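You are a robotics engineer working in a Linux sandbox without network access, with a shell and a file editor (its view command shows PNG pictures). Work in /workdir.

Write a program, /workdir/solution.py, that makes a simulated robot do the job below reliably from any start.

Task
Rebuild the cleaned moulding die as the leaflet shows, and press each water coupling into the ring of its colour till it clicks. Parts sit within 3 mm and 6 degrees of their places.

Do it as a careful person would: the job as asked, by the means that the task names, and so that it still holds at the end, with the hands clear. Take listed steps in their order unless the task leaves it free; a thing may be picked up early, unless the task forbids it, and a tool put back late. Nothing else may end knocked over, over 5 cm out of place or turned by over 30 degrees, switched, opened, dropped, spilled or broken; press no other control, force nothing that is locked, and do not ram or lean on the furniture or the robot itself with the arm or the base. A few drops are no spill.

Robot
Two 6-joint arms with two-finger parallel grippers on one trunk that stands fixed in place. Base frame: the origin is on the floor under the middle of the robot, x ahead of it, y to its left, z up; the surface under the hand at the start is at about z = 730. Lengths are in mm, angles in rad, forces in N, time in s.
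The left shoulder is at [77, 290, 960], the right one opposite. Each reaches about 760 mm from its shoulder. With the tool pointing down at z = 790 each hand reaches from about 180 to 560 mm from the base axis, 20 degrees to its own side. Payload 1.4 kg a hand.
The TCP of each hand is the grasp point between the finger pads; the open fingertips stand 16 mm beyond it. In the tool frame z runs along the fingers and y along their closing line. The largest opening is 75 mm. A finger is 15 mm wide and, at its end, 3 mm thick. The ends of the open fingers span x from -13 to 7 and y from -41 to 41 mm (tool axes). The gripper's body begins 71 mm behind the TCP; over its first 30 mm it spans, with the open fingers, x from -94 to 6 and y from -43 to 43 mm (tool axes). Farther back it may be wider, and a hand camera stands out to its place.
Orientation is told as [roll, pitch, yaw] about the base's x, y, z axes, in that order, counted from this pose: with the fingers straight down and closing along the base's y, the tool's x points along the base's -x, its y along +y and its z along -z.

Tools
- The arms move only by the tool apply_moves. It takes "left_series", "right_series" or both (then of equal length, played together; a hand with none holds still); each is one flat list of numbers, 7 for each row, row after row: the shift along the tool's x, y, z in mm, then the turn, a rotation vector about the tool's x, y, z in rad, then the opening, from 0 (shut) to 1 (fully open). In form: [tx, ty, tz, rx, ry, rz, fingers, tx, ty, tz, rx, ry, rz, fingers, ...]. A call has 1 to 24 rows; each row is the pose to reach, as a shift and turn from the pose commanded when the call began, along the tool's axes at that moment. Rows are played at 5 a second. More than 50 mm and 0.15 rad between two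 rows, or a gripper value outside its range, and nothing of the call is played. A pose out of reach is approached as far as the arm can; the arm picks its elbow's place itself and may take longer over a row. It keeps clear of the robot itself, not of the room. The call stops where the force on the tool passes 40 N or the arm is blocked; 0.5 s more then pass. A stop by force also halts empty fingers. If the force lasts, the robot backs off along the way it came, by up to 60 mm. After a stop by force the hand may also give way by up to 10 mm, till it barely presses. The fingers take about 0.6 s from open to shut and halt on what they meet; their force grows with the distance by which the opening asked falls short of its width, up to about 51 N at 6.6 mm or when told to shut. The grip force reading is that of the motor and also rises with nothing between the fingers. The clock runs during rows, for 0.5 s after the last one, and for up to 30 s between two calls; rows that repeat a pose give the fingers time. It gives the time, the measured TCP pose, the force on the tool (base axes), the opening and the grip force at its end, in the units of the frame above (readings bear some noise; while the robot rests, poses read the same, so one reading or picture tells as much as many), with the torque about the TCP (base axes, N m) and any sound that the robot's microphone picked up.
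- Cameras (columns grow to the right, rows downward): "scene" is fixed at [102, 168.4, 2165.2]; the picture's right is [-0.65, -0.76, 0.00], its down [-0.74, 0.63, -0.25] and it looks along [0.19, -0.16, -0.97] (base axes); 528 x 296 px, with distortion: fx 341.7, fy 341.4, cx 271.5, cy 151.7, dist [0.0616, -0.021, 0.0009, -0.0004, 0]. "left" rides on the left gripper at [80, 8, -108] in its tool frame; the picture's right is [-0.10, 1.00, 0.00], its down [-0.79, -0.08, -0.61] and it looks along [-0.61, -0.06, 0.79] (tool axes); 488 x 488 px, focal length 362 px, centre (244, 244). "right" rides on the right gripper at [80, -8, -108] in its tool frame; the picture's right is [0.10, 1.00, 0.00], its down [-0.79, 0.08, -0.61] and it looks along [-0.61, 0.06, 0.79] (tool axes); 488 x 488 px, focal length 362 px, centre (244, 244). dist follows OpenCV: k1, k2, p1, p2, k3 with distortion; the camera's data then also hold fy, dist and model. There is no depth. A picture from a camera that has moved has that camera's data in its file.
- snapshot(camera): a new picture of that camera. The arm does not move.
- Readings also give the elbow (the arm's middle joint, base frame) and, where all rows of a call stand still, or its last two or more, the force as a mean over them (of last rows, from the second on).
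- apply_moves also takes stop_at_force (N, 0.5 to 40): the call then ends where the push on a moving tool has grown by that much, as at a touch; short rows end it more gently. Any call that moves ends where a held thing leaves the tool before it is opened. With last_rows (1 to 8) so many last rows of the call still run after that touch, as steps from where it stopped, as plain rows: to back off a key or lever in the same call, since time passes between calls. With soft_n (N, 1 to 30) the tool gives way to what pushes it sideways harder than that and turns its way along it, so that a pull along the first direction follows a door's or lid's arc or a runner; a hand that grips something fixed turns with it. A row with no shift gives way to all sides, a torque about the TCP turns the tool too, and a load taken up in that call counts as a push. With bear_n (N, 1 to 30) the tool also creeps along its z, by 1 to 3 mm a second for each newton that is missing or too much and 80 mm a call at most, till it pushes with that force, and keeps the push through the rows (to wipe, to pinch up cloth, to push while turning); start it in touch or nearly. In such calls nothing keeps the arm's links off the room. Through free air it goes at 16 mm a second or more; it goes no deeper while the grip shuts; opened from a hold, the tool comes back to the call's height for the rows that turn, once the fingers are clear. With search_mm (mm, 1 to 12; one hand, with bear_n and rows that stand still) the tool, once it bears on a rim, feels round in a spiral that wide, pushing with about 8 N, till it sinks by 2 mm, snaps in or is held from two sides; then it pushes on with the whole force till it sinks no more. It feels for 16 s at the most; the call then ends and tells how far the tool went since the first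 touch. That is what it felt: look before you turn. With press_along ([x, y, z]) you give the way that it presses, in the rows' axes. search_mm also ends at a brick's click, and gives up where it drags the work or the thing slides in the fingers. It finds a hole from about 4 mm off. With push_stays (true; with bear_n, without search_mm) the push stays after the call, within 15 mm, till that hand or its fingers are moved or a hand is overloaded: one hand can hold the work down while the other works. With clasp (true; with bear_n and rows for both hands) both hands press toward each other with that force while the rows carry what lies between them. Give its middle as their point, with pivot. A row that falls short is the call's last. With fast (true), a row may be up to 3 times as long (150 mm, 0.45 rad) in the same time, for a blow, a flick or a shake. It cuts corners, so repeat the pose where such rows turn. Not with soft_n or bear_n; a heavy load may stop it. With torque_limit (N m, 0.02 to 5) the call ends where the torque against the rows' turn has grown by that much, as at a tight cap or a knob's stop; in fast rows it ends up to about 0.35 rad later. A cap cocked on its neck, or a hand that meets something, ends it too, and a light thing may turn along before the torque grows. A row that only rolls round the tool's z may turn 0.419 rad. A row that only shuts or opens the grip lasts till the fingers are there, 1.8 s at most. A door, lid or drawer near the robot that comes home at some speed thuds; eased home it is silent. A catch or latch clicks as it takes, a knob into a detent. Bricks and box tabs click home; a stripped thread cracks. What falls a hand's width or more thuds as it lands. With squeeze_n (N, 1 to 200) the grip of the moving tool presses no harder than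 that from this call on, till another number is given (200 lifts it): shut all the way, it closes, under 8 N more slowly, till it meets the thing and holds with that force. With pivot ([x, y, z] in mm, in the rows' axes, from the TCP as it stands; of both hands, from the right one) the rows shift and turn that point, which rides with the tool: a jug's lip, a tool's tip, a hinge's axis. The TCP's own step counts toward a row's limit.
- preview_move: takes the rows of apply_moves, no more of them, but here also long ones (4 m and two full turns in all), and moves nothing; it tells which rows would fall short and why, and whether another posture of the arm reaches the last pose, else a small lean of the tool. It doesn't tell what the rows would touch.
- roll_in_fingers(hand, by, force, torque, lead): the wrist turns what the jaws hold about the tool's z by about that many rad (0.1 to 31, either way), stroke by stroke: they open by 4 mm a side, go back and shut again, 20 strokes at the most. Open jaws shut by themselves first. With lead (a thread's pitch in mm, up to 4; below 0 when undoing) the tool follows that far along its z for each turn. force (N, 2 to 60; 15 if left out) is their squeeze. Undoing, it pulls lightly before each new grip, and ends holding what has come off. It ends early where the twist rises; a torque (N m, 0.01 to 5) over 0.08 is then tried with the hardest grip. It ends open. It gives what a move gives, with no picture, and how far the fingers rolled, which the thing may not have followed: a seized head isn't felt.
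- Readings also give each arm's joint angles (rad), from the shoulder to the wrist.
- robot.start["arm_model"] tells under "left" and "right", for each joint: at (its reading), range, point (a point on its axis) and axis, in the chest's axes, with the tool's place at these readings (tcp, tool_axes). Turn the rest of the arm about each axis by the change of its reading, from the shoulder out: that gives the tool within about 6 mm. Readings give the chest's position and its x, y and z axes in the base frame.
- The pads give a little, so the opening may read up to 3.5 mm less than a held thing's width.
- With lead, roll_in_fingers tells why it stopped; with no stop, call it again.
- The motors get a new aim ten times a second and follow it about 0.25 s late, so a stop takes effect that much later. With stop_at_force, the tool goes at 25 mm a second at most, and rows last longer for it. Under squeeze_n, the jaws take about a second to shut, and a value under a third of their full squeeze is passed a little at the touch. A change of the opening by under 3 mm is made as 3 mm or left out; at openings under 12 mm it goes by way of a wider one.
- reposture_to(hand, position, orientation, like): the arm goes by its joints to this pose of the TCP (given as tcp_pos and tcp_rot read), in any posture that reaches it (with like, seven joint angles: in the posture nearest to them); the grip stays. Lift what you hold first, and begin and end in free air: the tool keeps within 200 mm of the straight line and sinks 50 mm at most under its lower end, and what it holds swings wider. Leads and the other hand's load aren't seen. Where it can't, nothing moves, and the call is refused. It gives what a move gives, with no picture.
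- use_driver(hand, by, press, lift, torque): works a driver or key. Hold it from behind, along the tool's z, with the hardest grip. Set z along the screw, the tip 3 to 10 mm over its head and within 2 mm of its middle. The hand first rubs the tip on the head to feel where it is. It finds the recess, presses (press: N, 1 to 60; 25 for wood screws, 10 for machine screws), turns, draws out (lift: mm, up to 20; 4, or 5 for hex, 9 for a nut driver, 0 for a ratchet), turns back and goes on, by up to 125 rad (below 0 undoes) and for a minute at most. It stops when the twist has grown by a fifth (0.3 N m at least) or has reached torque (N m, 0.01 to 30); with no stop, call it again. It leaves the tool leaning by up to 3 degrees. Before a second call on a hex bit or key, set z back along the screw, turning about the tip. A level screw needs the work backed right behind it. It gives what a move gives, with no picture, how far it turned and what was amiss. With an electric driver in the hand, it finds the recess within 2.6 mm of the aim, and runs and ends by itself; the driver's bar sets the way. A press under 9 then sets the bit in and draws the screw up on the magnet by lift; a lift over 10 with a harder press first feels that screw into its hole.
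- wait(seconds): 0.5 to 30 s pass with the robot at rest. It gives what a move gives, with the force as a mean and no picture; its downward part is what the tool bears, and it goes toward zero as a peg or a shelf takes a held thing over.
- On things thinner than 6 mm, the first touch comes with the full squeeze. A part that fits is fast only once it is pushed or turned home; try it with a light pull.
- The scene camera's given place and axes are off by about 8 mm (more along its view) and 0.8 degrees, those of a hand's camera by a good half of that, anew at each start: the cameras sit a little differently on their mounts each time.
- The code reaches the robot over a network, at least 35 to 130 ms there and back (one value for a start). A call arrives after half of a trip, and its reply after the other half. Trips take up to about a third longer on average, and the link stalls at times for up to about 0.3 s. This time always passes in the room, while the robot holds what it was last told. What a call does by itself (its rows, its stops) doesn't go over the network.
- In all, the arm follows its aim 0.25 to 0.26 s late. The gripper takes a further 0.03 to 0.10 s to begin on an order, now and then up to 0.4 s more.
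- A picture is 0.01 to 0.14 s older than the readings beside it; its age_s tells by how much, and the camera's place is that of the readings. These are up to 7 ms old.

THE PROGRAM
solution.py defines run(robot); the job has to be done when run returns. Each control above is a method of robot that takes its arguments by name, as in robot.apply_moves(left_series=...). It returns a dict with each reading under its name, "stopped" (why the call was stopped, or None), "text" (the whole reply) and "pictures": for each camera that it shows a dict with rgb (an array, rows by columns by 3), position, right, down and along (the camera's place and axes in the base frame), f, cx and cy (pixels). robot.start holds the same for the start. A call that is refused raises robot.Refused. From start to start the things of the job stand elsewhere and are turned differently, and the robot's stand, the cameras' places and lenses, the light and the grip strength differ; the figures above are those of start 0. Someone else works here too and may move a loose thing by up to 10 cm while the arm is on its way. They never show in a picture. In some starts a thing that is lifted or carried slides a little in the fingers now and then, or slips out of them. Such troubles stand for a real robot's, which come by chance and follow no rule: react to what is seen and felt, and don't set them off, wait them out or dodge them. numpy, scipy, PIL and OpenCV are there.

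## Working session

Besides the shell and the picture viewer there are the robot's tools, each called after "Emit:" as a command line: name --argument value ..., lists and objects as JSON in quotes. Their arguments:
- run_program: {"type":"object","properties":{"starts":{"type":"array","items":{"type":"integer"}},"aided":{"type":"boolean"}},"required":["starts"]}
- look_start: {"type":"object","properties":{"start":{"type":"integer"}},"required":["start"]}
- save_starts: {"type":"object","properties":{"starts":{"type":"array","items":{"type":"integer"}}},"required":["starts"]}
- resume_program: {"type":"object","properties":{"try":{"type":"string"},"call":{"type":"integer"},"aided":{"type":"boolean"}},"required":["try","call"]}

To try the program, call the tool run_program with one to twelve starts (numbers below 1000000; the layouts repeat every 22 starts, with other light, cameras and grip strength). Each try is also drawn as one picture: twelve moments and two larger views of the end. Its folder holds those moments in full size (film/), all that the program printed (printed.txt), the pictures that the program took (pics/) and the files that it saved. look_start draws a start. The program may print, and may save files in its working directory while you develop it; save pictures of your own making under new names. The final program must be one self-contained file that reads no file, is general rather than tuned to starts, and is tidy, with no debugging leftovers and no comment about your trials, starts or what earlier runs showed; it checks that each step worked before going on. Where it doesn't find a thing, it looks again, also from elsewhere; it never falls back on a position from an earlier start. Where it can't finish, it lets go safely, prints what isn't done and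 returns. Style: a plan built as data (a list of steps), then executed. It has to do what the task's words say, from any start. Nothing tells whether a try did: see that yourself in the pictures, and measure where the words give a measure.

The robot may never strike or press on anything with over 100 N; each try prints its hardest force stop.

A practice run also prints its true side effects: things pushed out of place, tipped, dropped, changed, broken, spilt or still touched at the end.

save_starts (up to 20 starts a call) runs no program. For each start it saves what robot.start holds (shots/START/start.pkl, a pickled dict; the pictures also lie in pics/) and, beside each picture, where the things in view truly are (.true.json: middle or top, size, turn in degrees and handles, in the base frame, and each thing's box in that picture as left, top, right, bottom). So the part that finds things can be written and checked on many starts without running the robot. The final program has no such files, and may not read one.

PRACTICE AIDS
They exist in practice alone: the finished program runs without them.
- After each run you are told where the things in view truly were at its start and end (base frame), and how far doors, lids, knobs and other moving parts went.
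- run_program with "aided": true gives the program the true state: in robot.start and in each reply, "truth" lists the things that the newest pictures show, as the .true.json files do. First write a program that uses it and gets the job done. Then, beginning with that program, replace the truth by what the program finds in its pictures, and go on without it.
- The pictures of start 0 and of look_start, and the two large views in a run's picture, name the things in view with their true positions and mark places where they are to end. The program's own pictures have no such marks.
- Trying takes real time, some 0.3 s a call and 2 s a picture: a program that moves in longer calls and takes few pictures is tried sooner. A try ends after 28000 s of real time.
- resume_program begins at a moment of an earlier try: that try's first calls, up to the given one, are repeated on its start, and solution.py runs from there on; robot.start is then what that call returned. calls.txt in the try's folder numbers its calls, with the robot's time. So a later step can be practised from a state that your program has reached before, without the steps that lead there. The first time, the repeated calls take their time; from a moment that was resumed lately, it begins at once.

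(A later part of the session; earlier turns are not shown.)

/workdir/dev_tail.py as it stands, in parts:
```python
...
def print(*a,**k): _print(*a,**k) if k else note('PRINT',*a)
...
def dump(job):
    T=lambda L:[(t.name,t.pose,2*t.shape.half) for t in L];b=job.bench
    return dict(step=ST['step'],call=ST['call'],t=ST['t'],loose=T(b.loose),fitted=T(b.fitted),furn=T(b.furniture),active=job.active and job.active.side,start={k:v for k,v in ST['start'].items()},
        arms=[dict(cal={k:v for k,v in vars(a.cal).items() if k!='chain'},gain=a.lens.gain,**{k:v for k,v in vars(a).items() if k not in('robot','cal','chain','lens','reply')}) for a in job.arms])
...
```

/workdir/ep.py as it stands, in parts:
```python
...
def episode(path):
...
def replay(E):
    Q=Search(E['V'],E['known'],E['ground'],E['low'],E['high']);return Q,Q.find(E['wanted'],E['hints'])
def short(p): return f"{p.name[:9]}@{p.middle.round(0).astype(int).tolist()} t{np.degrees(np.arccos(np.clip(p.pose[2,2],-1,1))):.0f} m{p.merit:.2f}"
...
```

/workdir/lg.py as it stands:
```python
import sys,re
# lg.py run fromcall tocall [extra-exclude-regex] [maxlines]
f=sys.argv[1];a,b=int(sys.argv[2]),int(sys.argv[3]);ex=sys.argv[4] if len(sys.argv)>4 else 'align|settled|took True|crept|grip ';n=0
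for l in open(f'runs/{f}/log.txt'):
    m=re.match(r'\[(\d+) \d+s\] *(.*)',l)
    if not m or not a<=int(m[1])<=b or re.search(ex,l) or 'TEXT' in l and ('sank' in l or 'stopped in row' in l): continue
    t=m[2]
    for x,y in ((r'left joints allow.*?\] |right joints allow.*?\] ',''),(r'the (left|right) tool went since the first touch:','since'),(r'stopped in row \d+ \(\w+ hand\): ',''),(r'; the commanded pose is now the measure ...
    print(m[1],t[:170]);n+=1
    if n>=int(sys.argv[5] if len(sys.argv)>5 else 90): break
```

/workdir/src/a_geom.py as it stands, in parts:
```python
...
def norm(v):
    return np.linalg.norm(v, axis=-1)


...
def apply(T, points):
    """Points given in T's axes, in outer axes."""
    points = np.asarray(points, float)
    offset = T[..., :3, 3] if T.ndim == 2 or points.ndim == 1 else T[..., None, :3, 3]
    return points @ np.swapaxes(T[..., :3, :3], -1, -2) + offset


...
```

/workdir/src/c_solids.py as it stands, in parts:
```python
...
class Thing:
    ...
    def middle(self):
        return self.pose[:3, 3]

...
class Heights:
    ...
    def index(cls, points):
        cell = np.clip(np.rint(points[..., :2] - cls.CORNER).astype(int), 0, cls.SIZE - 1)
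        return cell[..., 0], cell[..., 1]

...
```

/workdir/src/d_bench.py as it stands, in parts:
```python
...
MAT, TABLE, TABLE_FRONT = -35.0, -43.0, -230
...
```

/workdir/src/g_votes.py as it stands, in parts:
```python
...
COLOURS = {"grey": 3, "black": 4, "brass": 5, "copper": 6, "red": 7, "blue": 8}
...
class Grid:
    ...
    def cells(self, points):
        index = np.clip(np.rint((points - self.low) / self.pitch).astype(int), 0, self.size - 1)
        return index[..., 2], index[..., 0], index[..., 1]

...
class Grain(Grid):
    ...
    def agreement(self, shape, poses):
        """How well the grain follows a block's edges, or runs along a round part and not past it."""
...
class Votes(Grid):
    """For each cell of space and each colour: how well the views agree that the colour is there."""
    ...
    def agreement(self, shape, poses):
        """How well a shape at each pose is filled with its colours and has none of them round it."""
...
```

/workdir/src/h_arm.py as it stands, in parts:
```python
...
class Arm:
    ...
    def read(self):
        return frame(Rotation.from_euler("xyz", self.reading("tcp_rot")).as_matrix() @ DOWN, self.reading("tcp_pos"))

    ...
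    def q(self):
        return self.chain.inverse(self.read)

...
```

Emit:
run_program --starts '[49,50,51,52,53,54,55,56]' --aided true

```text
start 49: the program ran to its end; ended at 1333 s after 954 calls; force stops 0; side effects: none; picture: runs/029_start49/film.png
truly, at the start (base frame, mm): copper insert middle [486.0, 162.0, 753.0], turned 1.0 degrees; short core pin middle [205.0, 360.0, 754.0], turned 32.0 degrees; tall core pin middle [480.0, 217.0, 761.0], turned -15.0 degrees; steel insert middle [278.0, 340.0, 753.0], turned -90.0 degrees; brass insert middle [415.0, 161.0, 753.0], turned -169.0 degrees; short core pin middle [513.0, 392.0, 746.0], turned -127.0 degrees; tall core pin middle [505.0, 95.0, 761.0], turned -92.0 degrees; thick guide pillar middle [556.0, -250.0, 766.0], turned 44.0 degrees; guide pillar middle [532.0, -149.0, 766.0], turned -175.0 degrees; guide pillar middle [486.0, -156.0, 774.0], turned 12.0 degrees; guide pillar middle [382.0, -460.0, 766.0], turned -95.0 degrees; lock block middle [483.0, -263.0, 753.0], turned -158.0 degrees; lock block middle [402.0, -398.0, 753.0], turned -21.0 degrees; sprue bush middle [273.0, -245.0, 754.0], turned -90.0 degrees; blue water coupling middle [387.0, -297.0, 747.0], turned -16.0 degrees; red water coupling middle [531.0, -312.0, 738.0], turned 71.0 degrees
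truly, at the end (base frame, mm): copper insert middle [378.0, 30.0, 772.0], turned -90.0 degrees; short core pin middle [366.0, 31.0, 788.0], turned 46.0 degrees; tall core pin middle [390.0, -30.0, 795.0], turned -8.0 degrees; steel insert middle [378.0, -30.0, 772.0], turned 90.0 degrees; tall core pin middle [390.0, 30.0, 795.0], turned -55.0 degrees; thick guide pillar middle [556.0, -250.0, 766.0], turned 44.0 degrees; guide pillar middle [532.0, -149.0, 766.0], turned -175.0 degrees; guide pillar middle [486.0, -156.0, 774.0], turned 12.0 degrees; guide pillar middle [382.0, -460.0, 766.0], turned -95.0 degrees; lock block middle [378.0, 78.0, 774.0], turned -89.0 degrees; blue water coupling middle [387.0, -297.0, 747.0], turned -16.0 degrees; red water coupling middle [531.0, -312.0, 738.0], turned 71.0 degrees; red water coupling middle [504.0, -443.0, 746.0], turned 9.0 degrees; blue water coupling middle [518.0, -97.0, 740.0], turned 25.0 degrees; lens case middle [341.0, -597.0, 745.0], turned -90.0 degrees; lens cloth middle [643.0, -612.0, 750.0], its own corners [[733.0, -582.0, 731.0], [649.0, -630.0, 730.0], [507.0, -624.0, 731.0], [632.0, -577.0, 761.0]], 16% lying open
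+++++++++++ real 1537 cpu 79 MB 348

start 50: the program ran to its end; ended at 2075 s after 1295 calls; force stops 0; side effects: none; picture: runs/029_start50/film.png
truly, at the start (base frame, mm): copper insert middle [278.0, 230.0, 753.0], turned -90.0 degrees; short core pin middle [489.0, 338.0, 754.0], turned -142.0 degrees; tall core pin middle [433.0, 215.0, 761.0], turned -72.0 degrees; steel insert middle [200.0, 438.0, 753.0], turned 11.0 degrees; short core pin middle [386.0, 421.0, 754.0], turned 114.0 degrees; tall core pin middle [516.0, 209.0, 753.0], turned -179.0 degrees; brass insert middle [477.0, 402.0, 753.0], turned -152.0 degrees; short core pin middle [478.0, 199.0, 754.0], turned 162.0 degrees; tall core pin middle [536.0, 127.0, 736.0], turned 90.0 degrees; thick guide pillar middle [387.0, -284.0, 774.0], turned -85.0 degrees; guide pillar middle [489.0, -27.0, 774.0], turned 63.0 degrees; guide pillar middle [500.0, -160.0, 774.0], turned 72.0 degrees; guide pillar middle [504.0, -453.0, 740.0], turned 4.0 degrees; lock block middle [500.0, -297.0, 753.0], turned 125.0 degrees; lock block middle [412.0, -364.0, 753.0], turned -98.0 degrees; sprue bush middle [383.0, -147.0, 753.0], turned 48.0 degrees
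truly, at the end (base frame, mm): copper insert middle [378.0, 80.0, 772.0], turned 90.0 degrees; short core pin middle [365.0, 20.0, 788.0], turned -142.0 degrees; tall core pin middle [390.0, -40.0, 795.0], turned -76.0 degrees; steel insert middle [378.0, 20.0, 772.0], turned -90.0 degrees; short core pin middle [366.0, -40.0, 788.0], turned 24.0 degrees; tall core pin middle [390.0, 20.0, 795.0], turned -102.0 degrees; brass insert middle [378.0, -40.0, 772.0], turned 90.0 degrees; short core pin middle [366.0, 80.0, 788.0], turned 163.0 degrees; tall core pin middle [390.0, 80.0, 795.0], turned 9.0 degrees; thick guide pillar middle [387.0, -284.0, 774.0], turned -85.0 degrees; guide pillar middle [489.0, -27.0, 774.0], turned 63.0 degrees; guide pillar middle [500.0, -160.0, 774.0], turned 72.0 degrees; guide pillar middle [504.0, -453.0, 740.0], turned 4.0 degrees; lock block middle [378.0, -88.0, 774.0], turned 90.0 degrees; lock block middle [378.0, 128.0, 774.0], turned -90.0 degrees; sprue bush middle [362.0, -145.0, 752.0], turned 83.0 degrees
+++++++++++ real 2474 cpu 336 MB 692

start 51: the program ran to its end; ended at 2342 s after 1547 calls; force stops 0; side effects: half core tall1 is still touched; picture: runs/029_start51/film.png
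truly, at the start (base frame, mm): copper insert middle [487.0, 446.0, 752.0], turned -143.0 degrees; short core pin middle [361.0, 494.0, 736.0], turned -103.0 degrees; tall core pin middle [494.0, 193.0, 761.0], turned 122.0 degrees; steel insert middle [577.0, 321.0, 753.0], turned 117.0 degrees; short core pin middle [430.0, 436.0, 754.0], turned -26.0 degrees; tall core pin middle [594.0, 221.0, 761.0], turned -166.0 degrees; brass insert middle [613.0, 401.0, 752.0], turned -123.0 degrees; short core pin middle [537.0, 218.0, 754.0], turned 75.0 degrees; tall core pin middle [585.0, 160.0, 761.0], turned 118.0 degrees; thick guide pillar middle [578.0, -301.0, 774.0], turned 37.0 degrees; guide pillar middle [502.0, -138.0, 774.0], turned 42.0 degrees; guide pillar middle [583.0, -238.0, 774.0], turned 69.0 degrees; guide pillar middle [570.0, -364.0, 774.0], turned 44.0 degrees; lock block middle [373.0, -270.0, 753.0], turned -90.0 degrees; lock block middle [373.0, -330.0, 753.0], turned -90.0 degrees; sprue bush middle [591.0, -37.0, 753.0], turned -159.0 degrees
truly, at the end (base frame, mm): copper insert middle [478.0, 81.0, 772.0], turned 90.0 degrees; short core pin middle [361.0, 494.0, 736.0], turned -103.0 degrees; steel insert middle [478.0, 21.0, 772.0], turned 90.0 degrees; tall core pin middle [466.0, 81.0, 796.0], turned 51.0 degrees; brass insert middle [478.0, -40.0, 772.0], turned -90.0 degrees; short core pin middle [466.0, 21.0, 788.0], turned 52.0 degrees; tall core pin middle [585.0, 161.0, 761.0], turned 118.0 degrees; thick guide pillar middle [578.0, -300.0, 774.0], turned 37.0 degrees; guide pillar middle [502.0, -137.0, 774.0], turned 42.0 degrees; guide pillar middle [583.0, -237.0, 774.0], turned 69.0 degrees; guide pillar middle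 [570.0, -363.0, 774.0], turned 44.0 degrees; lock block middle [373.0, -269.0, 753.0], turned -90.0 degrees; lock block middle [373.0, -329.0, 753.0], turned -90.0 degrees; sprue bush middle [591.0, -36.0, 753.0], turned -159.0 degrees; blue water coupling middle [489.0, -265.0, 746.0], turned -31.0 degrees; red water coupling middle [629.0, -149.0, 738.0], turned 88.0 degrees

    ~~~~~~~~~^^^^^^^^^^^^^^^^^^^^^^^^^^^^^^
  File "solution.py", line 1376, in send
    self.reply = self.robot.apply_moves(**self.rows(commands[:count]))
                 ~~~~~~~~~~~~~~~~~~~~~~^^^^^^^^^^^^^^^^^^^^^^^^^^^^^^^
  File "solution.py", line 2413, in f
    if time.time()-T0>LIMIT: raise TimeoutError('LIMIT')
                             ^^^^^^^^^^^^^^^^^^^^^^^^^^^
TimeoutError: LIMIT

+++++ real 3001 cpu 316 MB 671

start 52: the program ran to its end; ended at 1559 s after 1036 calls; force stops 0; side effects: none; picture: runs/029_start52/film.png
truly, at the start (base frame, mm): copper insert middle [527.0, 149.0, 753.0], turned 52.0 degrees; short core pin middle [552.0, 220.0, 744.0], turned 93.0 degrees; tall core pin middle [549.0, 53.0, 761.0], turned -70.0 degrees; steel insert middle [464.0, 352.0, 751.0], turned -133.0 degrees; tall core pin middle [486.0, 86.0, 761.0], turned 10.0 degrees; brass insert middle [328.0, 210.0, 753.0], turned -90.0 degrees; short core pin middle [399.0, 307.0, 754.0], turned -27.0 degrees; thick guide pillar middle [459.0, -365.0, 774.0], turned 138.0 degrees; guide pillar middle [520.0, -284.0, 774.0], turned 80.0 degrees; guide pillar middle [524.0, -376.0, 774.0], turned 175.0 degrees; guide pillar middle [522.0, -489.0, 774.0], turned 9.0 degrees; lock block middle [598.0, -271.0, 745.0], turned 83.0 degrees; lock block middle [548.0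, -438.0, 753.0], turned 131.0 degrees; sprue bush middle [323.0, -295.0, 754.0], turned -90.0 degrees; blue water coupling middle [516.0, -340.0, 746.0], turned 3.0 degrees; red water coupling middle [537.0, -6.0, 746.0], turned 36.0 degrees
truly, at the end (base frame, mm): copper insert middle [428.0, -20.0, 772.0], turned 90.0 degrees; short core pin middle [416.0, -20.0, 788.0], turned -11.0 degrees; tall core pin middle [440.0, -20.0, 795.0], turned 47.0 degrees; steel insert middle [428.0, -80.0, 772.0], turned 90.0 degrees; short core pin middle [416.0, -140.0, 788.0], turned 176.0 degrees; brass insert middle [428.0, -140.0, 772.0], turned -90.0 degrees; short core pin middle [416.0, -80.0, 788.0], turned -51.0 degrees; tall core pin middle [439.0, -80.0, 795.0], turned 101.0 degrees; thick guide pillar middle [459.0, -365.0, 774.0], turned 138.0 degrees; guide pillar middle [525.0, -280.0, 758.0], turned 81.0 degrees; guide pillar middle [524.0, -376.0, 774.0], turned 175.0 degrees; guide pillar middle [522.0, -489.0, 774.0], turned 9.0 degrees; lock block middle [428.0, 28.0, 774.0], turned 90.0 degrees; lock block middle [428.0, -188.0, 774.0], turned -90.0 degrees; sprue bush middle [323.0, -295.0, 754.0], turned -90.0 degrees; blue water coupling middle [516.0, -340.0, 746.0], turned 3.0 degrees
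+++++++++++ real 1917 cpu 189 MB 689

start 53: the program ran to its end; ended at 1157 s after 829 calls; force stops 0; side effects: none; picture: runs/029_start53/film.png
truly, at the start (base frame, mm): short core pin middle [466.0, 432.0, 754.0], turned 95.0 degrees; tall core pin middle [537.0, 186.0, 761.0], turned 2.0 degrees; steel insert middle [414.0, 425.0, 753.0], turned 7.0 degrees; short core pin middle [319.0, 434.0, 754.0], turned -50.0 degrees; tall core pin middle [244.0, 416.0, 761.0], turned 133.0 degrees; brass insert middle [513.0, 234.0, 753.0], turned 165.0 degrees; short core pin middle [443.0, 170.0, 754.0], turned -79.0 degrees; tall core pin middle [523.0, 345.0, 761.0], turned -42.0 degrees; thick guide pillar middle [447.0, -227.0, 774.0], turned 113.0 degrees; guide pillar middle [531.0, -286.0, 774.0], turned -109.0 degrees; guide pillar middle [567.0, -243.0, 766.0], turned -126.0 degrees; guide pillar middle [539.0, -395.0, 774.0], turned -133.0 degrees; lock block middle [323.0, -270.0, 753.0], turned -90.0 degrees; lock block middle [458.0, -388.0, 753.0], turned 71.0 degrees; sprue bush middle [545.0, -165.0, 753.0], turned -166.0 degrees; blue water coupling middle [458.0, -299.0, 746.0], turned 175.0 degrees
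truly, at the end (base frame, mm): copper insert middle [428.0, 80.0, 772.0], turned 90.0 degrees; short core pin middle [416.0, 80.0, 788.0], turned 51.0 degrees; tall core pin middle [439.0, 80.0, 795.0], turned -59.0 degrees; steel insert middle [428.0, 20.0, 772.0], turned -90.0 degrees; short core pin middle [416.0, -40.0, 788.0], turned -94.0 degrees; tall core pin middle [440.0, 20.0, 795.0], turned 119.0 degrees; brass insert middle [428.0, -40.0, 772.0], turned 90.0 degrees; short core pin middle [416.0, 20.0, 788.0], turned -95.0 degrees; tall core pin middle [440.0, -40.0, 795.0], turned -72.0 degrees; thick guide pillar middle [447.0, -227.0, 774.0], turned 113.0 degrees; guide pillar middle [531.0, -286.0, 774.0], turned -109.0 degrees; guide pillar middle [567.0, -243.0, 766.0], turned -126.0 degrees; guide pillar middle [539.0, -395.0, 774.0], turned -133.0 degrees; lock block middle [428.0, -88.0, 774.0], turned -90.0 degrees; lock block middle [428.0, 128.0, 774.0], turned 90.0 degrees; sprue bush middle [545.0, -165.0, 753.0], turned -166.0 degrees
+++++++++++ real 1389 cpu 93 MB 484

start 54: the program ran to its end; ended at 2090 s after 1531 calls; force stops 0; side effects: half core short0 is still touched; half core tall0 is still touched; picture: runs/029_start54/film.png
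truly, at the start (base frame, mm): copper insert middle [378.0, 280.0, 753.0], turned -90.0 degrees; short core pin middle [267.0, 440.0, 736.0], turned 103.0 degrees; steel insert middle [405.0, 500.0, 751.0], turned 25.0 degrees; short core pin middle [518.0, 247.0, 754.0], turned -14.0 degrees; tall core pin middle [485.0, 261.0, 761.0], turned -42.0 degrees; brass insert middle [520.0, 487.0, 753.0], turned -56.0 degrees; short core pin middle [594.0, 485.0, 754.0], turned 17.0 degrees; tall core pin middle [279.0, 249.0, 753.0], turned -164.0 degrees; thick guide pillar middle [650.0, -50.0, 766.0], turned -97.0 degrees; guide pillar middle [585.0, 4.0, 774.0], turned -88.0 degrees; guide pillar middle [595.0, -87.0, 774.0], turned 163.0 degrees; guide pillar middle [573.0, -376.0, 763.0], turned 175.0 degrees; lock block middle [492.0, -139.0, 753.0], turned -122.0 degrees; lock block middle [373.0, -280.0, 753.0], turned -90.0 degrees; sprue bush middle [521.0, -88.0, 753.0], turned 5.0 degrees; blue water coupling middle [580.0, -215.0, 746.0], turned 91.0 degrees
truly, at the end (base frame, mm): copper insert middle [478.0, 125.0, 772.0], turned -90.0 degrees; short core pin middle [467.0, 133.0, 820.0], turned 122.0 degrees; tall core pin middle [466.0, 124.0, 796.0], turned 146.0 degrees; steel insert middle [478.0, 66.0, 772.0], turned -90.0 degrees; tall core pin middle [485.0, 260.0, 761.0], turned -42.0 degrees; brass insert middle [477.0, 6.0, 772.0], turned -90.0 degrees; short core pin middle [466.0, 66.0, 788.0], turned -73.0 degrees; thick guide pillar middle [650.0, -50.0, 766.0], turned -97.0 degrees; guide pillar middle [585.0, 3.0, 774.0], turned -88.0 degrees; guide pillar middle [595.0, -88.0, 774.0], turned 163.0 degrees; guide pillar middle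 [573.0, -377.0, 763.0], turned 172.0 degrees; lock block middle [492.0, -140.0, 753.0], turned -122.0 degrees; lock block middle [373.0, -281.0, 753.0], turned -90.0 degrees; sprue bush middle [521.0, -89.0, 753.0], turned 5.0 degrees; blue water coupling middle [580.0, -217.0, 746.0], turned 91.0 degrees; red water coupling middle [619.0, -234.0, 740.0], turned -35.0 degrees
^^^^^^^^^^^^^^^^^^^^^^^^^^^^^^^^^^^^^^^^^^^^
  File "solution.py", line 1376, in send
    self.reply = self.robot.apply_moves(**self.rows(commands[:count]))
                 ~~~~~~~~~~~~~~~~~~~~~~^^^^^^^^^^^^^^^^^^^^^^^^^^^^^^^
  File "solution.py", line 2413, in f
    if time.time()-T0>LIMIT: raise TimeoutError('LIMIT')
                             ^^^^^^^^^^^^^^^^^^^^^^^^^^^
TimeoutError: LIMIT

+++++ real 3001 cpu 225 MB 515

start 55: the program ran to its end; ended at 1453 s after 904 calls; force stops 0; side effects: none; picture: runs/029_start55/film.png
truly, at the start (base frame, mm): copper insert middle [328.0, 280.0, 753.0], turned -90.0 degrees; short core pin middle [510.0, 246.0, 754.0], turned 122.0 degrees; tall core pin middle [496.0, 497.0, 753.0], turned 81.0 degrees; steel insert middle [350.0, 488.0, 753.0], turned 67.0 degrees; short core pin middle [421.0, 463.0, 754.0], turned -48.0 degrees; tall core pin middle [485.0, 459.0, 761.0], turned 44.0 degrees; brass insert middle [529.0, 383.0, 753.0], turned 60.0 degrees; short core pin middle [511.0, 310.0, 754.0], turned -41.0 degrees; tall core pin middle [540.0, 331.0, 761.0], turned 35.0 degrees; thick guide pillar middle [488.0, -240.0, 775.0], turned -90.0 degrees; guide pillar middle [539.0, -67.0, 774.0], turned 176.0 degrees; guide pillar middle [567.0, -109.0, 766.0], turned 121.0 degrees; guide pillar middle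 [554.0, -303.0, 774.0], turned 128.0 degrees; lock block middle [443.0, -208.0, 753.0], turned 105.0 degrees; lock block middle [431.0, -329.0, 753.0], turned 114.0 degrees; sprue bush middle [323.0, -145.0, 754.0], turned -90.0 degrees
truly, at the end (base frame, mm): copper insert middle [428.0, 130.0, 772.0], turned -90.0 degrees; short core pin middle [415.0, 70.0, 788.0], turned 93.0 degrees; tall core pin middle [440.0, 70.0, 795.0], turned -17.0 degrees; steel insert middle [428.0, 70.0, 772.0], turned -90.0 degrees; short core pin middle [416.0, 10.0, 788.0], turned -101.0 degrees; tall core pin middle [441.0, 10.0, 795.0], turned 89.0 degrees; brass insert middle [428.0, 10.0, 772.0], turned -90.0 degrees; short core pin middle [417.0, 130.0, 788.0], turned -42.0 degrees; tall core pin middle [440.0, 130.0, 795.0], turned -41.0 degrees; thick guide pillar middle [488.0, -240.0, 775.0], turned -90.0 degrees; guide pillar middle [539.0, -67.0, 774.0], turned 176.0 degrees; guide pillar middle [567.0, -109.0, 766.0], turned 121.0 degrees; guide pillar middle [554.0, -303.0, 774.0], turned 128.0 degrees; lock block middle [427.0, 178.0, 774.0], turned -90.0 degrees; lock block middle [428.0, -38.0, 774.0], turned -90.0 degrees; sprue bush middle [323.0, -145.0, 754.0], turned -90.0 degrees
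+++++++++++ real 1828 cpu 237 MB 691

start 56: the program ran to its end; ended at 1608 s after 1093 calls; force stops 0; side effects: none; picture: runs/029_start56/film.png
truly, at the start (base frame, mm): copper insert middle [586.0, 174.0, 753.0], turned 48.0 degrees; tall core pin middle [593.0, 353.0, 761.0], turned 177.0 degrees; steel insert middle [378.0, 340.0, 753.0], turned -90.0 degrees; tall core pin middle [614.0, 80.0, 753.0], turned -80.0 degrees; brass insert middle [505.0, 384.0, 753.0], turned -177.0 degrees; thick guide pillar middle [646.0, -117.0, 766.0], turned 153.0 degrees; guide pillar middle [619.0, -228.0, 766.0], turned -88.0 degrees; guide pillar middle [594.0, -148.0, 774.0], turned 7.0 degrees; guide pillar middle [484.0, -420.0, 774.0], turned -17.0 degrees; lock block middle [373.0, -320.0, 753.0], turned -90.0 degrees; lock block middle [533.0, -445.0, 753.0], turned -159.0 degrees; sprue bush middle [373.0, -245.0, 754.0], turned -90.0 degrees; blue water coupling middle [545.0, -204.0, 746.0], turned 102.0 degrees; red water coupling middle [605.0, -265.0, 746.0], turned 54.0 degrees; red water coupling middle [605.0, -390.0, 746.0], turned 6.0 degrees; blue water coupling middle [487.0, -323.0, 746.0], turned -21.0 degrees
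truly, at the end (base frame, mm): copper insert middle [478.0, 30.0, 772.0], turned -90.0 degrees; tall core pin middle [489.0, -30.0, 795.0], turned 146.0 degrees; steel insert middle [478.0, -29.0, 772.0], turned -90.0 degrees; short core pin middle [465.0, -29.0, 788.0], turned 107.0 degrees; brass insert middle [478.0, -90.0, 772.0], turned -90.0 degrees; short core pin middle [466.0, -90.0, 788.0], turned 5.0 degrees; tall core pin middle [490.0, -90.0, 795.0], turned -126.0 degrees; thick guide pillar middle [646.0, -117.0, 766.0], turned 153.0 degrees; guide pillar middle [619.0, -228.0, 766.0], turned -88.0 degrees; guide pillar middle [594.0, -148.0, 774.0], turned 7.0 degrees; guide pillar middle [484.0, -420.0, 774.0], turned -17.0 degrees; lock block middle [478.0, -138.0, 774.0], turned -90.0 degrees; lock block middle [478.0, 78.0, 774.0], turned -89.0 degrees; sprue bush middle [373.0, -245.0, 754.0], turned -90.0 degrees; blue water coupling middle [545.0, -204.0, 746.0], turned 102.0 degrees; red water coupling middle [605.0, -265.0, 746.0], turned 54.0 degrees
+++++++++++ real 1859 cpu 175 MB 690
```

```bash
cd /workdir; python3 lg.py 029_start51 0 900 'settled|crept|grip|align|bear' 110 | cut -c1-230
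```

```text
151 found 20 [('tallP', [16, -61, -7], 0.55)] real 294
151 STEP 0 copper insert 0 60 real 294
151 TAKE copper insert [9 425.5 -20.7] up0.97 left risk 0.87 lean +0.06 roll +0.16 w44+9 held [5 0 21] -> [0 60 -1] 1
159 fit see 0.96 d [-2.2 0.8 -0.1] at [6.8 426.2 -20.8] ERR [1.5 1.6 0.2] tilt 15/15
172 took True
179 fit hand 0.94 d [-0.7 0 -0.6] at [4.8 0 20.4] ERR [1.4 -0.1 -0.9] tilt 0/0
183 fit hand 0.91 d [-0.2 0 0.2] at [4.6 0.1 20.5] ERR [1.8 -0.2 -1.2] tilt 0/0
183 brought [0 60 -1] lean +0.26 early 0
198 enter [1 0.1] depth 16.9 F [-0.5 0.2 -2.6]
202 fit see 0.97 d [0.4 0.4 -1.2] at [0.4 60.4 -2.2] ERR [0.4 -0.6 -1.2] tilt 0/0
202 RESULT True
202 STEP 1 steel insert 0 0 real 401
202 TAKE steel insert [99.2 301.1 -19.9] up1.00 left risk 0.90 lean +0.26 roll -0.00 w44+9 held [5 0 21] -> [0 0 -1] 1
206 fit see 0.93 d [1.1 1 -0.5] at [100.3 302 -20.4] ERR [1.7 0.3 -0.4] tilt 1/0
218 took True
224 fit hand 0.72 d [-0.2 0.1 -0.8] at [4.2 0.1 19.9] ERR [0.9 0.1 -1.3] tilt 0/1
227 fit hand 0.79 d [0.3 0 -0.3] at [4.5 0.1 19.6] ERR [0.3 0 -1] tilt 0/1
227 brought [0 0 -1] lean +0.27 early 0
234 enter [0.8 -0.1] depth 15.3 F [-0.1 0.1 -4.3]
238 fit see 0.83 d [0.1 0.4 -0.1] at [0.1 0.4 -1.1] ERR [0.1 -0.6 -0.1] tilt 0/0
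238 RESULT True
238 STEP 2 brass insert 0 -60 real 458
238 TAKE brass insert [135.9 381.3 -20.7] up0.97 left risk 2.51 lean +0.81 roll -0.14 w44+9 held [9 0 6] -> [-54 -54 15] 1
244 fit see 0.85 d [1.2 -1.6 0.4] at [137.1 379.7 -20.3] ERR [2.4 -0.3 0.7] tilt 15/15
257 took True
266 fit hand 0.77 d [-1.7 0.2 -0.5] at [7.7 0.2 5.6] ERR [2.5 0.3 0.5] tilt 1/1
268 brought [-54 -54 15] lean +1.05 early 0
277 fit see 0.92 d [-2.7 3 -0.8] at [-56.7 -51 14.2] ERR [0.8 1.8 -0.8] tilt 1/0
277 TAKE brass insert [-56.7 -51 14.2] up1.00 right risk 0.86 lean +0.25 roll +0.00 w44+9 held [5 0 21] -> [0 -60 -1] 1
287 fit see 0.93 d [0.5 -2 0.1] at [-56.2 -53 14.3] ERR [0.8 -0.3 -0.7] tilt 0/0
300 took True
306 fit hand 0.90 d [-0.4 0.1 -0.3] at [5.1 0.1 20.6] ERR [0.9 -0.6 -0.4] tilt 0/0
309 fit hand 0.82 d [-0.1 0.1 0.1] at [5 0.3 20.7] ERR [1 0.2 -0.7] tilt 0/0
309 brought [0 -60 -1] lean +0.26 early 0
316 enter [0.8 0.1] depth 16.7 F [0.1 0.5 -0.9]
320 fit see 0.91 d [0 -0.3 -1] at [0 -60.3 -2] ERR [0 -0.3 -1] tilt 0/0
320 RESULT True
320 STEP 3 shortP -12 -60 real 633
320 TAKE shortP [-48 416.2 -18.5] up1.00 left risk 0.92 lean -0.13 roll -0.00 w12+9 held [-0.5 0 17.4] -> [-12 -60.2 15.5] 1
329 fit see 0.92 d [-0.1 2 0.2] at [-48 418.2 -18.3] ERR [2 -0.8 0.7] tilt 0/0
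341 took True
348 fit hand 0.91 d [0.3 0 0] at [0 0 17.4] ERR [0.9 0.6 -2] tilt 0/0
352 fit hand 0.86 d [0.1 0 -0.1] at [0.1 0 17.3] ERR [0.5 0.1 -2.1] tilt 1/1
352 brought [-12 -60.2 15.5] lean -0.12 early 0
360 enter [-0.4 1.3] depth 16.9 F [-0.7 -0.4 5.4]
364 fit see 0.68 d [-0.3 0 0.4] at [-12.3 -60.3 15.9] ERR [-0.1 -0.8 0.9] tilt 0/0
364 RESULT True
364 STEP 4 shortP -12 0 real 705
364 TAKE shortP [58.9 197.9 -18.5] up1.00 left risk 0.84 lean -0.00 roll -0.00 w12+9 held [0.5 0 17.5] -> [-12 0.2 15.5] 1
368 fit see 0.57 d [0 0 0.1] at [58.9 197.9 -18.4] ERR [-0.1 0.1 0.6] tilt 1/0
380 took True
386 fit hand 0.89 d [-0.6 0.2 -0.4] at [0.5 0.2 17.4] ERR [0.1 0 -0.7] tilt 0/1
389 fit hand 0.89 d [-0.1 0.1 -0.1] at [0.5 0.2 17.3] ERR [-0.5 0.1 -0.4] tilt 0/1
389 brought [-12 0.2 15.5] lean +0.00 early 0
395 enter [0 0.3] depth 15.2 F [0.1 0.9 2.1]
399 fit see 0.69 d [-0.2 0.1 0.5] at [-12.1 0.3 16] ERR [-0.7 -0.2 1] tilt 0/0
399 RESULT True
399 STEP 5 shortP -12 60 real 761
399 TAKE shortP [116.8 200.8 -18.5] up1.00 left risk 1.00 lean -0.26 roll +0.00 w12+9 held [-2.3 0 18.1] -> [-11.8 60.2 15.5] 1
403 fit see 0.55 d [-0.9 0.8 0] at [115.9 201.6 -18.5] ERR [220.1 -191.3 -33.5] tilt 0/0
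417 took True
423 fit hand 0.18 d [0.1 0.1 0.1] at [-2.1 0.1 16.9] ERR [54.6 22.6 28.7] tilt 0/0
426 fit hand 0.36 d [0.1 0.1 0] at [-2 0.1 16.8] ERR [55 22.3 27.2] tilt 0/0
426 brought [-11.8 60.2 15.5] lean -0.26 early 0
433 enter [0.1 0] depth 13.5 F [0.5 0.5 6]
437 fit see 0.72 d [-0.4 0.3 13.3] at [-12.2 60.5 28.8] ERR [54.8 23.2 13.8] tilt 0/0
473 SEARCHED shortP [-11.8 60.2 15.5] new [('shortP', [-12.4, 61.7, 28.6], 1, 0.51)] missing []
473 TAKE shortP [-12.4 61.7 28.6] up1.00 left risk 0.84 lean +0.06 roll +0.06 w12+9 held [0.5 0 17.5] -> [-11.8 60.2 15.5] 1
478 fit see 0.41 d [0.2 -0.1 0] at [-12.2 61.6 28.6] ERR [58.1 17.4 13.6] tilt 5/0
514 SEARCHED shortP [-12.4 61.7 28.6] new [('shortP', [-13.2, 60.1, 30.7], 1, 0.53)] missing []
514 took
514 TAKE shortP [-13.2 60.1 30.7] up1.00 left risk 0.83 lean +0.09 roll -0.02 w12+9 held [0.5 0 17.5] -> [-11.8 60.2 15.5] 1
519 fit see 0.62 d [1.7 1.3 -0.1] at [-11.5 61.3 30.6] ERR [-47 -37.8 15.6] tilt 5/0
531 took True
537 fit hand 0.70 d [0 0.4 -0.2] at [0.3 0.4 17.6] ERR [-48.9 -34.1 30.3] tilt 12/0
540 fit hand 0.46 d [0.1 0 -0.1] at [0.4 0.5 17.5] ERR [-55 -22.4 29] tilt 1/0
544 fit hand 0.56 d [0.1 0.1 -0.1] at [0.4 0.5 17.5] ERR [-55.1 -21.9 29.4] tilt 0/0
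544 brought [-11.8 60.2 15.5] lean +0.21 early 0
547 PRINT the shortP does not go in
552 fit hand 0.62 d [0 0 -0.1] at [0.3 0.4 17.5] ERR [-55 -20.9 29.5] tilt 0/0
555 fit hand 0.50 d [0.2 0.1 0] at [0.5 0.5 17.5] ERR [-55.6 -22 28.2] tilt 0/0
555 brought [-11.8 60.2 15.5] lean +0.21 early 0
558 PRINT the shortP does not go in
563 fit hand 0.61 d [0.3 0 -0.1] at [0.6 0.4 17.5] ERR [-263.6 134.7 -4.7] tilt 1/0
568 fit hand 0.61 d [0.2 0 -0.1] at [0.8 0.5 17.4] ERR [-264.6 137.1 -4.7] tilt 1/0
568 brought [50 230 -17.5] lean +0.23 early 0
570 PRINT the shortP does not go in
575 fit hand 0.46 d [0.1 0 -0.1] at [0.9 0.5 17.3] ERR [-264.7 134.7 -4.6] tilt 0/0
578 fit hand 0.57 d [0.1 0 -0.1] at [0.9 0.5 17.3] ERR [-264.8 137.6 -4.6] tilt 0/0
578 brought [50 230 -17.5] lean +0.23 early 0
580 PRINT the shortP does not go in
616 SEARCHED shortP [51.9 231.6 -2.5] new [('shortP', [35.7, 252.9, -11.9], -0.09, 0.69)] missing []
616 TAKE shortP [35.7 252.9 -11.9] up-0.09 left risk 3.63 lean -0.49 roll +0.00 w12+9 held [4.2 0 14.7] -> [-56 54 16.5] 1
622 fit see 0.55 d [0.4 0.7 0] at [36.1 253.5 -11.9] ERR [-265.4 -40.1 25.1] tilt 95/90
635 took True
643 fit hand 0.58 d [-0.3 0.4 0.1] at [3 0.4 15.1] ERR [-11.3 71.2 79.5] tilt 0/0
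646 brought [-56 54 16.5] lean +1.18 early 0
654 fit see 0.39 d [-5.8 1 -0.1] at [-61.8 55 16.4] ERR [-10.6 72.7 1.4] tilt 0/0
687 SEARCHED shortP [-56 54 16.5] new [('shortP', [-68.3, 15.9, 7.1], -0.1, 0.68)] missing []
687 TAKE shortP [-68.3 15.9 7.1] up-0.10 left risk 3.73 lean -0.63 roll +0.00 w12+9 held [0.9 0 13.4] -> [-56 -54 16.5] 1
692 fit see 0.45 d [0 0.3 0] at [-68.3 16.1 7.2] ERR [48.8 -31.8 -7.8] tilt 96/0
726 SEARCHED shortP [-68.3 16.1 7.2] new [('shortP', [-55.4, 18.4, 5.9], 0, 0.76)] missing []
726 took
726 TAKE shortP [-55.4 18.4 5.9] up-0.00 left risk 4.71 lean +0.00 roll +0.00 w12+9 held [-3.5 0 11.5] -> [-125 -30 -29] 0
731 fit see 0.71 d [0.3 -0.2 0] at [-55 18.2 5.9] ERR [-23.4 85.6 -9.1] tilt 90/0
745 took True
751 fit hand 0.62 d [-0.8 0.3 -0.5] at [-4.8 0.3 10.8] ERR [-82 -80.5 -30.3] tilt 90/0
755 brought [-125 -30 -29] lean +0.00 early 0
764 fit see 0.80 d [-0.1 0.5 0] at [-125.1 -29.5 -29] ERR [-82.3 -81.9 -44] tilt 90/0
764 TAKE shortP [-125.1 -29.5 -29] up0.00 right risk 3.49 lean -0.52 roll +0.00 w12+9 held [10 0 18.7] -> [-150 150 -18.5] 1
```

```bash
cd /workdir && python3 lg.py 029_start54 0 700 'settled|crept|grip|align|bear' 90 | cut -c1-230
```

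```text
151 found 20 [('redC', [-179, -434, -33], 0.65), ('blueC', [111, -101, -27], 0.63), ('tallP', [-198, 179, -19], 0.63), ('pillar', [93, -444, -9], 0.6), ('tallP', [20, 60, -7]
151 STEP 0 copper insert 0 60 real 369
151 TAKE copper insert [-99.9 209.9 -19.9] up1.00 left risk 0.83 lean +0.26 roll +0.00 w44+9 held [5 0 21] -> [0 60 -1] 1
158 fit see 0.91 d [0.1 0.1 0] at [-99.8 210 -20] ERR [0.2 0 0] tilt 1/0
170 took True
176 fit hand 0.82 d [-0.7 0.2 0] at [4.4 0.2 21.3] ERR [1 0.3 -0.8] tilt 1/1
181 fit hand 0.84 d [-0.1 0 0.2] at [4.3 0.2 21.5] ERR [0.9 0 -0.9] tilt 0/0
181 brought [0 60 -1] lean +0.26 early 0
187 enter [0.1 -0.3] depth 16.1 F [0.4 0 -3.6]
191 fit see 0.88 d [0.5 0.2 -1.3] at [0.5 60.2 -2.3] ERR [0.5 0.2 -1.3] tilt 0/0
191 RESULT True
191 STEP 1 steel insert 0 0 real 452
191 TAKE steel insert [-72.9 429.8 -21.7] up0.97 left risk 0.83 lean +0.05 roll +0.08 w44+9 held [5 0 21] -> [0 0 -1] 1
196 fit see 0.94 d [-0.7 1.1 0.1] at [-73.7 430.9 -21.6] ERR [1.1 0.2 0.4] tilt 13/13
210 took True
217 fit hand 0.79 d [-0.5 0.2 -1] at [4.6 0.2 20.1] ERR [0.7 -0.5 -0.5] tilt 0/0
221 fit hand 0.73 d [0.1 0.2 -0.2] at [4.7 0.3 19.8] ERR [0.2 0.2 -0.6] tilt 0/0
221 brought [0 0 -1] lean +0.26 early 0
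227 enter [0.3 -0.2] depth 15.6 F [-0.2 0.1 -4.7]
231 fit see 0.79 d [0.1 0.5 -0.3] at [0.1 0.5 -1.3] ERR [0.1 0.5 -0.3] tilt 0/0
231 RESULT True
231 STEP 2 brass insert 0 -60 real 527
231 TAKE brass insert [42.5 417 -19.9] up1.00 left risk 0.88 lean +0.27 roll +0.00 w44+9 held [5 0 21] -> [0 -60 -1] 1
235 fit see 0.90 d [0.4 0.4 -0.2] at [42.9 417.4 -20.1] ERR [1 -0.2 -0.1] tilt 1/0
252 took True
259 fit hand 0.83 d [-1 0.1 0] at [3.7 0.1 21.6] ERR [1.1 -0.6 -2.3] tilt 0/1
264 fit hand 0.82 d [-0.2 0 0.2] at [3.4 0.1 21.8] ERR [1.7 -0.3 -2.5] tilt 0/1
264 brought [0 -60 -1] lean +0.25 early 0
271 enter [1.2 -1.2] depth 18.1 F [-1.6 2.3 -4.5]
275 fit see 0.91 d [0 -0.1 -1.1] at [0 -60.1 -2.1] ERR [0 -0.1 -1.1] tilt 0/0
275 RESULT True
275 STEP 3 shortP -12 -60 real 602
275 TAKE shortP [40.1 176.8 -18.5] up1.00 left risk 0.88 lean +0.00 roll +0.00 w12+9 held [0.5 0 17.5] -> [-12 -60.1 15.5] 1
281 fit see 0.61 d [0.4 -0.1 0.1] at [40.5 176.8 -18.4] ERR [0.5 0.3 0.6] tilt 0/0
295 took True
301 fit hand 0.66 d [-0.2 -0.2 -0.1] at [-1.4 -0.2 16] ERR [0.1 -0.3 -0.5] tilt 0/1
305 fit hand 0.81 d [0.1 0 0] at [-1.3 -0.1 16] ERR [-0.2 -0.1 -1.5] tilt 1/0
305 brought [-12 -60.1 15.5] lean +0.01 early 0
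311 enter [0.3 0.1] depth 13.7 F [-1.7 0.4 -1]
315 fit see 0.65 d [0.4 -0.4 0] at [-11.6 -60.5 15.5] ERR [0 0.6 0.5] tilt 0/0
315 RESULT True
315 STEP 4 shortP -12 0 real 668
315 TAKE shortP [114.1 338.7 -18.4] up1.00 left risk 1.04 lean -0.29 roll -0.00 w12+9 held [-2.3 0 18.1] -> [-12 0.3 15.5] 1
321 fit see 0.57 d [0.9 1 0] at [115 339.7 -18.5] ERR [-236.5 -226.4 18.5] tilt 1/90
333 took True
340 fit hand 0.14 d [0 0.1 0] at [-1.7 0.1 17.2] ERR [58.2 17.2 30.2] tilt 1/0
343 fit hand 0.23 d [-0.4 -0.1 -0.2] at [-1.5 0.4 17.3] ERR [59.5 15.1 30.3] tilt 0/0
346 fit hand 0.35 d [-0.3 -0.2 -0.3] at [-1.4 0.3 17.2] ERR [59 15.6 28] tilt 0/0
346 brought [-12 0.3 15.5] lean +0.04 early 0
407 PRINT the shortP does not go in
412 fit hand 0.13 d [-0.4 0 -0.3] at [-1.5 0.4 17.2] ERR [60.9 15.3 31.2] tilt 0/0
417 fit hand 0.26 d [-0.5 0 -0.2] at [-1.5 0.4 17.3] ERR [58.1 16.7 26.3] tilt 1/0
417 brought [-12 0.3 15.5] lean +0.04 early 0
483 PRINT the shortP does not go in
488 fit hand 0.28 d [-0.4 -0.2 -0.3] at [-1.5 0.3 17.2] ERR [-82.3 -230 47] tilt 0/90
493 fit hand 0.25 d [-0.3 -0.1 -0.1] at [-1.3 0.3 17.4] ERR [-82.9 -230.8 45.8] tilt 0/90
493 brought [-10 230 -17.5] lean +0.04 early 0
569 PRINT the shortP does not go in
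574 fit hand 0.28 d [-0.4 -0.1 -0.2] at [-1.4 0.3 17.3] ERR [-84.1 -227.3 45.4] tilt 0/90
577 fit hand 0.28 d [-0.3 -0.1 -0.2] at [-1.4 0.3 17.3] ERR [-83.3 -230.2 45.6] tilt 0/90
577 brought [-10 230 -17.5] lean +0.04 early 0
648 PRINT the shortP does not go in
686 SEARCHED shortP [-11.3 230.9 -2.5] new [('shortP', [-7.7, 212.2, -17.5], -0.43, 0.69)] missing []
686 TAKE shortP [116.4 415.1 -18.5] up1.00 left risk 1.59 lean +0.52 roll +0.00 w12+9 held [7.7 0 17.1] -> [-12 0.3 15.5] 1
691 fit see 0.81 d [0.1 0.7 0.2] at [116.5 415.8 -18.3] ERR [0.8 0.5 0.7] tilt 0/0
```

```bash
cd /workdir && ulimit -v 2500000; export OMP_NUM_THREADS=1; cat t28.py; cat > t38.py <<'E'
exec(open('ep.py').read())
E=episode(sys.argv[1]);T=[dict(t,p=np.array(t['centre'])-E['die']) for t in E['truth'].values() if 'pin' in t['name']]
print([(t['name'][:5],t['p'].round().tolist(),t['tilt']) for t in T])
Q,found=replay(E)
print(len(Q.clues));print([short(p) for p in found if 'pin' in p.name or p.merit<.7])
seen=[]
for p in sorted([p for p in Q.rivals if 'pin' in p.name and p.merit>.45],key=lambda p:-p.merit):
    if any(q.name==p.name and norm(q.middle-p.middle)<3 and q.pose[2,2]*p.pose[2,2]>=0 for q in seen): continue
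    seen.append(p);print(short(p),'agree',[round(float(c.agreement(p.shape,p.pose)),2) for c in Q.clues],'#',Q.rivals.index(p))
E
(python3 t38.py runs/029_start51/ep151.pkl > o1.txt 2>&1 &  python3 t38.py runs/029_start54/ep151.pkl > o2.txt 2>&1; wait); cat o1.txt o2.txt | cut -c1-400
```

```text
exec(open('ep.py').read())
ps=sys.argv[2:] or sorted(_g.glob('runs/027_start*/ep*.pkl'),key=lambda p:(p[:16],int(p.split('ep')[-1][:-4])))
k,n=map(int,sys.argv[1].split('/'))
for p in ps[k::n]:
    p=p if p.startswith('runs') else f'runs/027_start{p}.pkl'
    E=episode(p)
    if len(E['wanted'])>10 or not E['V']: continue
    t=time.time();Q,F=replay(E);old=list(E['found']);o=[]
    for f in F:
        m=[x for x in old if x.name==f.name and norm(x.middle-f.middle)<3 and x.pose[:3,2]@f.pose[:3,2]>.98]
        tr=any(x['name']==f.name and norm(x['p']-f.middle)<4 and abs(x['tilt']-np.degrees(np.arccos(np.clip(f.pose[2,2],-1,1))))<6 for x in E['T'])
        if m: old.remove(m[0]);o+=['=weak '+short(f)]*int(f.merit<.58)
        else: o.append(('+TRUE ' if tr else '+NEW? ')+short(f))
    o+=['-GONE '+short(x) for x in old]
    o+=[f"MISS {x['name'][:9]}{x['p'].tolist()}t{x['tilt']}" for x in E['T'] if not any(f.name==x['name'] and norm(f.middle-x['p'])<6 for f in F)]
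    rej=[r for r in sorted(Q.rivals,key=lambda r:-r.merit) if not any(norm(r.middle-f.middle)<15 for f in F)]
    print(p[14:-4],len(E['V']),f'{time.time()-t:.0f}s',*o,*['false '+short(r) for r in rej[:1] if r.merit>.42],flush=True)
[('short', [-117.0, 474.0, -37.0], 90), ('tall ', [16.0, 173.0, -12.0], 0), ('short', [-48.0, 416.0, -19.0], 0), ('tall ', [116.0, 201.0, -12.0], 0), ('short', [59.0, 198.0, -19.0], 0), ('tall ', [107.0, 140.0, -12.0], 0)]
2
['short cor@[59, 198, -18] t0 m0.97', 'tall core@[16, 173, -11] t1 m0.92', 'short cor@[117, 201, -18] t0 m0.83', 'tall core@[109, 140, -11] t0 m0.82', 'short cor@[-48, 416, -18] t0 m0.79', 'red water@[151, -170, -34] t89 m0.68', 'tall core@[16, -61, -7] t78 m0.55']
short cor@[59, 198, -18] t0 m0.97 agree [0.37, -0.12] # 81
tall core@[16, 173, -11] t1 m0.92 agree [0.64, 0.05] # 185
short cor@[117, 201, -18] t0 m0.83 agree [-0.06, 0.28] # 157
tall core@[109, 140, -11] t0 m0.82 agree [0.63, 0.05] # 192
short cor@[-48, 416, -18] t0 m0.79 agree [0.24, -0.04] # 83
short cor@[16, 173, -18] t0 m0.74 agree [-0.0, 0.19] # 151
tall core@[117, 201, -11] t0 m0.68 agree [0.61, 0.48] # 75
short cor@[-117, 474, -37] t91 m0.65 agree [0.48, -0.0] # 118
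tall core@[16, -61, -7] t78 m0.55 agree [0.06, 0.36] # 174
short cor@[-116, 473, -37] t79 m0.53 agree [0.43, 0.01] # 134
tall core@[105, 140, -14] t6 m0.52 agree [0.53, 0.11] # 163
tall core@[18, -60, -6] t100 m0.52 agree [0.07, 0.27] # 175
short cor@[90, -384, -18] t180 m0.51 agree [0.09, -0.14] # 147
tall core@[108, 140, -11] t180 m0.49 agree [0.58, 0.05] # 188
tall core@[15, 172, -11] t170 m0.47 agree [0.5, 0.02] # 184
tall core@[111, 141, -11] t10 m0.47 agree [0.41, 0.07] # 181
tall core@[18, 174, -11] t167 m0.46 agree [0.47, 0.08] # 166
short cor@[59, 199, -16] t180 m0.45 agree [0.36, -0.13] # 82
[('short', [-211.0, 370.0, -37.0], 90), ('short', [40.0, 177.0, -19.0], 0), ('tall ', [7.0, 191.0, -12.0], 0), ('tall ', [114.0, 339.0, -12.0], 0), ('short', [116.0, 415.0, -19.0], 0), ('tall ', [-199.0, 179.0, -20.0], 0)]
2
['short cor@[116, 415, -18] t0 m1.01', 'short cor@[40, 177, -18] t0 m0.98', 'tall core@[6, 190, -11] t0 m0.92', 'short cor@[114, 339, -18] t1 m0.69', 'red water@[-179, -434, -33] t80 m0.65', 'blue wate@[111, -101, -27] t90 m0.63', 'tall core@[-198, 179, -19] t2 m0.63', 'guide pil@[93, -444, -9] t53 m0.60', 'tall core@[20, 60, -7] t83 m0.53']
short cor@[116, 415, -18] t0 m1.01 agree [0.39, -0.07] # 82
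short cor@[40, 177, -18] t0 m0.98 agree [0.35, -0.11] # 84
tall core@[6, 190, -11] t0 m0.92 agree [0.65, 0.14] # 276
short cor@[6, 190, -16] t0 m0.89 agree [0.0, 0.27] # 284
short cor@[114, 339, -18] t1 m0.69 agree [-0.05, 0.31] # 345
tall core@[114, 339, -11] t1 m0.68 agree [0.69, 0.3] # 332
tall core@[-198, 179, -19] t2 m0.63 agree [0.62, -0.04] # 152
short cor@[-211, 370, -37] t91 m0.60 agree [0.53, -0.01] # 192
short cor@[94, -425, -27] t24 m0.55 agree [0.3, -0.06] # 158
tall core@[20, 60, -7] t83 m0.53 agree [0.14, 0.24] # 370
tall core@[7, 190, -11] t180 m0.49 agree [0.56, 0.14] # 408
short cor@[-210, 370, -37] t86 m0.49 agree [0.51, -0.02] # 135
tall core@[115, 340, -11] t176 m0.49 agree [0.64, 0.26] # 155
tall core@[-198, 178, -19] t175 m0.48 agree [0.53, -0.04] # 153
short cor@[93, -422, -28] t47 m0.48 agree [0.37, 0.01] # 215
short cor@[97, -432, -26] t108 m0.48 agree [0.35, -0.02] # 188
tall core@[20, 0, -7] t82 m0.47 agree [0.11, 0.27] # 367
short cor@[96, -432, -27] t66 m0.46 agree [0.23, -0.02] # 189
```

```bash
cd /workdir && ulimit -v 2500000; export OMP_NUM_THREADS=1; cat evald.py; cat > t39.py <<'E'
exec(open('ep.py').read())
k,n=map(int,sys.argv[1].split('/'))
ps=sorted(_g.glob('runs/02[789]_start*/ep*.pkl'))
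out=[]
for p in ps[k::n]:
    E=episode(p)
    if not E['V'] or not E['found']: continue
    T=[dict(t,p=np.array(t['centre'])-E['die']) for t in E['truth'].values()]
    for f in E['found']:
        lo=np.maximum(f.middle-45,[-999,-999,TABLE+1]);v=Votes(E['V'],lo,f.middle+45,2.0,E['known'])
        c=v.cells(apply(f.pose,f.shape.core[0]));sh={name:float(v.share[name][c].astype(float).mean()) for name in [*COLOURS,'floor']}
        ok=any(t['name']==f.name and norm(t['p']-f.middle)<5 for t in T)
        out.append(dict(ep=p[5:],name=f.name,at=f.middle.round().tolist(),up=f.pose[2,2],ok=ok,sh=sh,n=len(E['V']),agree=float(v.agreement(f.shape,f.pose)))) if len(E['wanted'])<10 or 'pin' in f.name or len(out)%2 or not ok else out.append(None)
pickle.dump([o for o in out if o],open(f'cache/col{k}.pkl','wb'))
E
ls runs/02[789]_start*/ep*.pkl | wc -l; time (timeout 560 python3 t39.py 0/2 & timeout 560 python3 t39.py 1/2; wait)
```

```text
exec(open('dv.py').read())
WANT={"copper insert":1,"brass insert":1,"steel insert":1,"lock block":2,"sprue bush":1,"blue water coupling":2,"red water coupling":2,"guide pillar":3,"thick guide pillar":1,"tall core pin":3,"short core pin":3}
def err(a,b):
    if isinstance(a.shape,Turned): ang=np.arccos(np.clip(a.pose[:3,2]@b.pose[:3,2],-1,1))
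    else: ang=min(norm(turn_of(a.pose[:3,:3]@np.diag(d)@b.pose[:3,:3].T)) for d in ([1,1,1],[-1,-1,1]))
    return norm(a.middle-b.middle),np.degrees(ang)
if __name__=='__main__':
 for s in map(int,sys.argv[1:]):
    S,V=survey(s);T=truth(s);t=time.time();Q=Search(V,[DIE]+RACKS+furniture(s),bare_bench().plus(furniture(s)),[-230,-540],[250,540]);F=Q.find([k for k,n in WANT.items() for _ in range(n)]);o=[]
    for f in F:
        m=[x for x in T if x.name==f.name and norm(x.middle-f.middle)<12];d=f'{f.name[:11]}@{f.middle.round(0)} m{f.merit:.2f}'
        if not m: o+=['NEW '+d]*int(f.merit<.66)
        else:
            e=err(f,m[0]);T.remove(m[0])
            if e[0]>2 or e[1]>4: o.append(f'OFF {e[0]:.1f}mm {e[1]:.0f}deg '+d)
            elif f.merit<.66: o.append('weak '+d)
    o+=[f'MISS {x.name} {x.middle.round(0)}' for x in T]
    rej=[r for r in sorted(Q.rivals,key=lambda r:-r.merit) if not any(norm(r.middle-f.middle)<15 for f in F)]
    print(s,len(F),f'{time.time()-t:.0f}s','best false',[(r.name[:9],r.middle.round(0).tolist(),round(float(r.merit),2)) for r in rej[:1]],*['\n    '+x for x in o],flush=True)
    pickle.dump([(f.name,f.pose) for f in F],open(f'cache/found{s}.pkl','wb'))
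289
real	9m20.008s
user	12m49.269s
sys	0m5.806s
```

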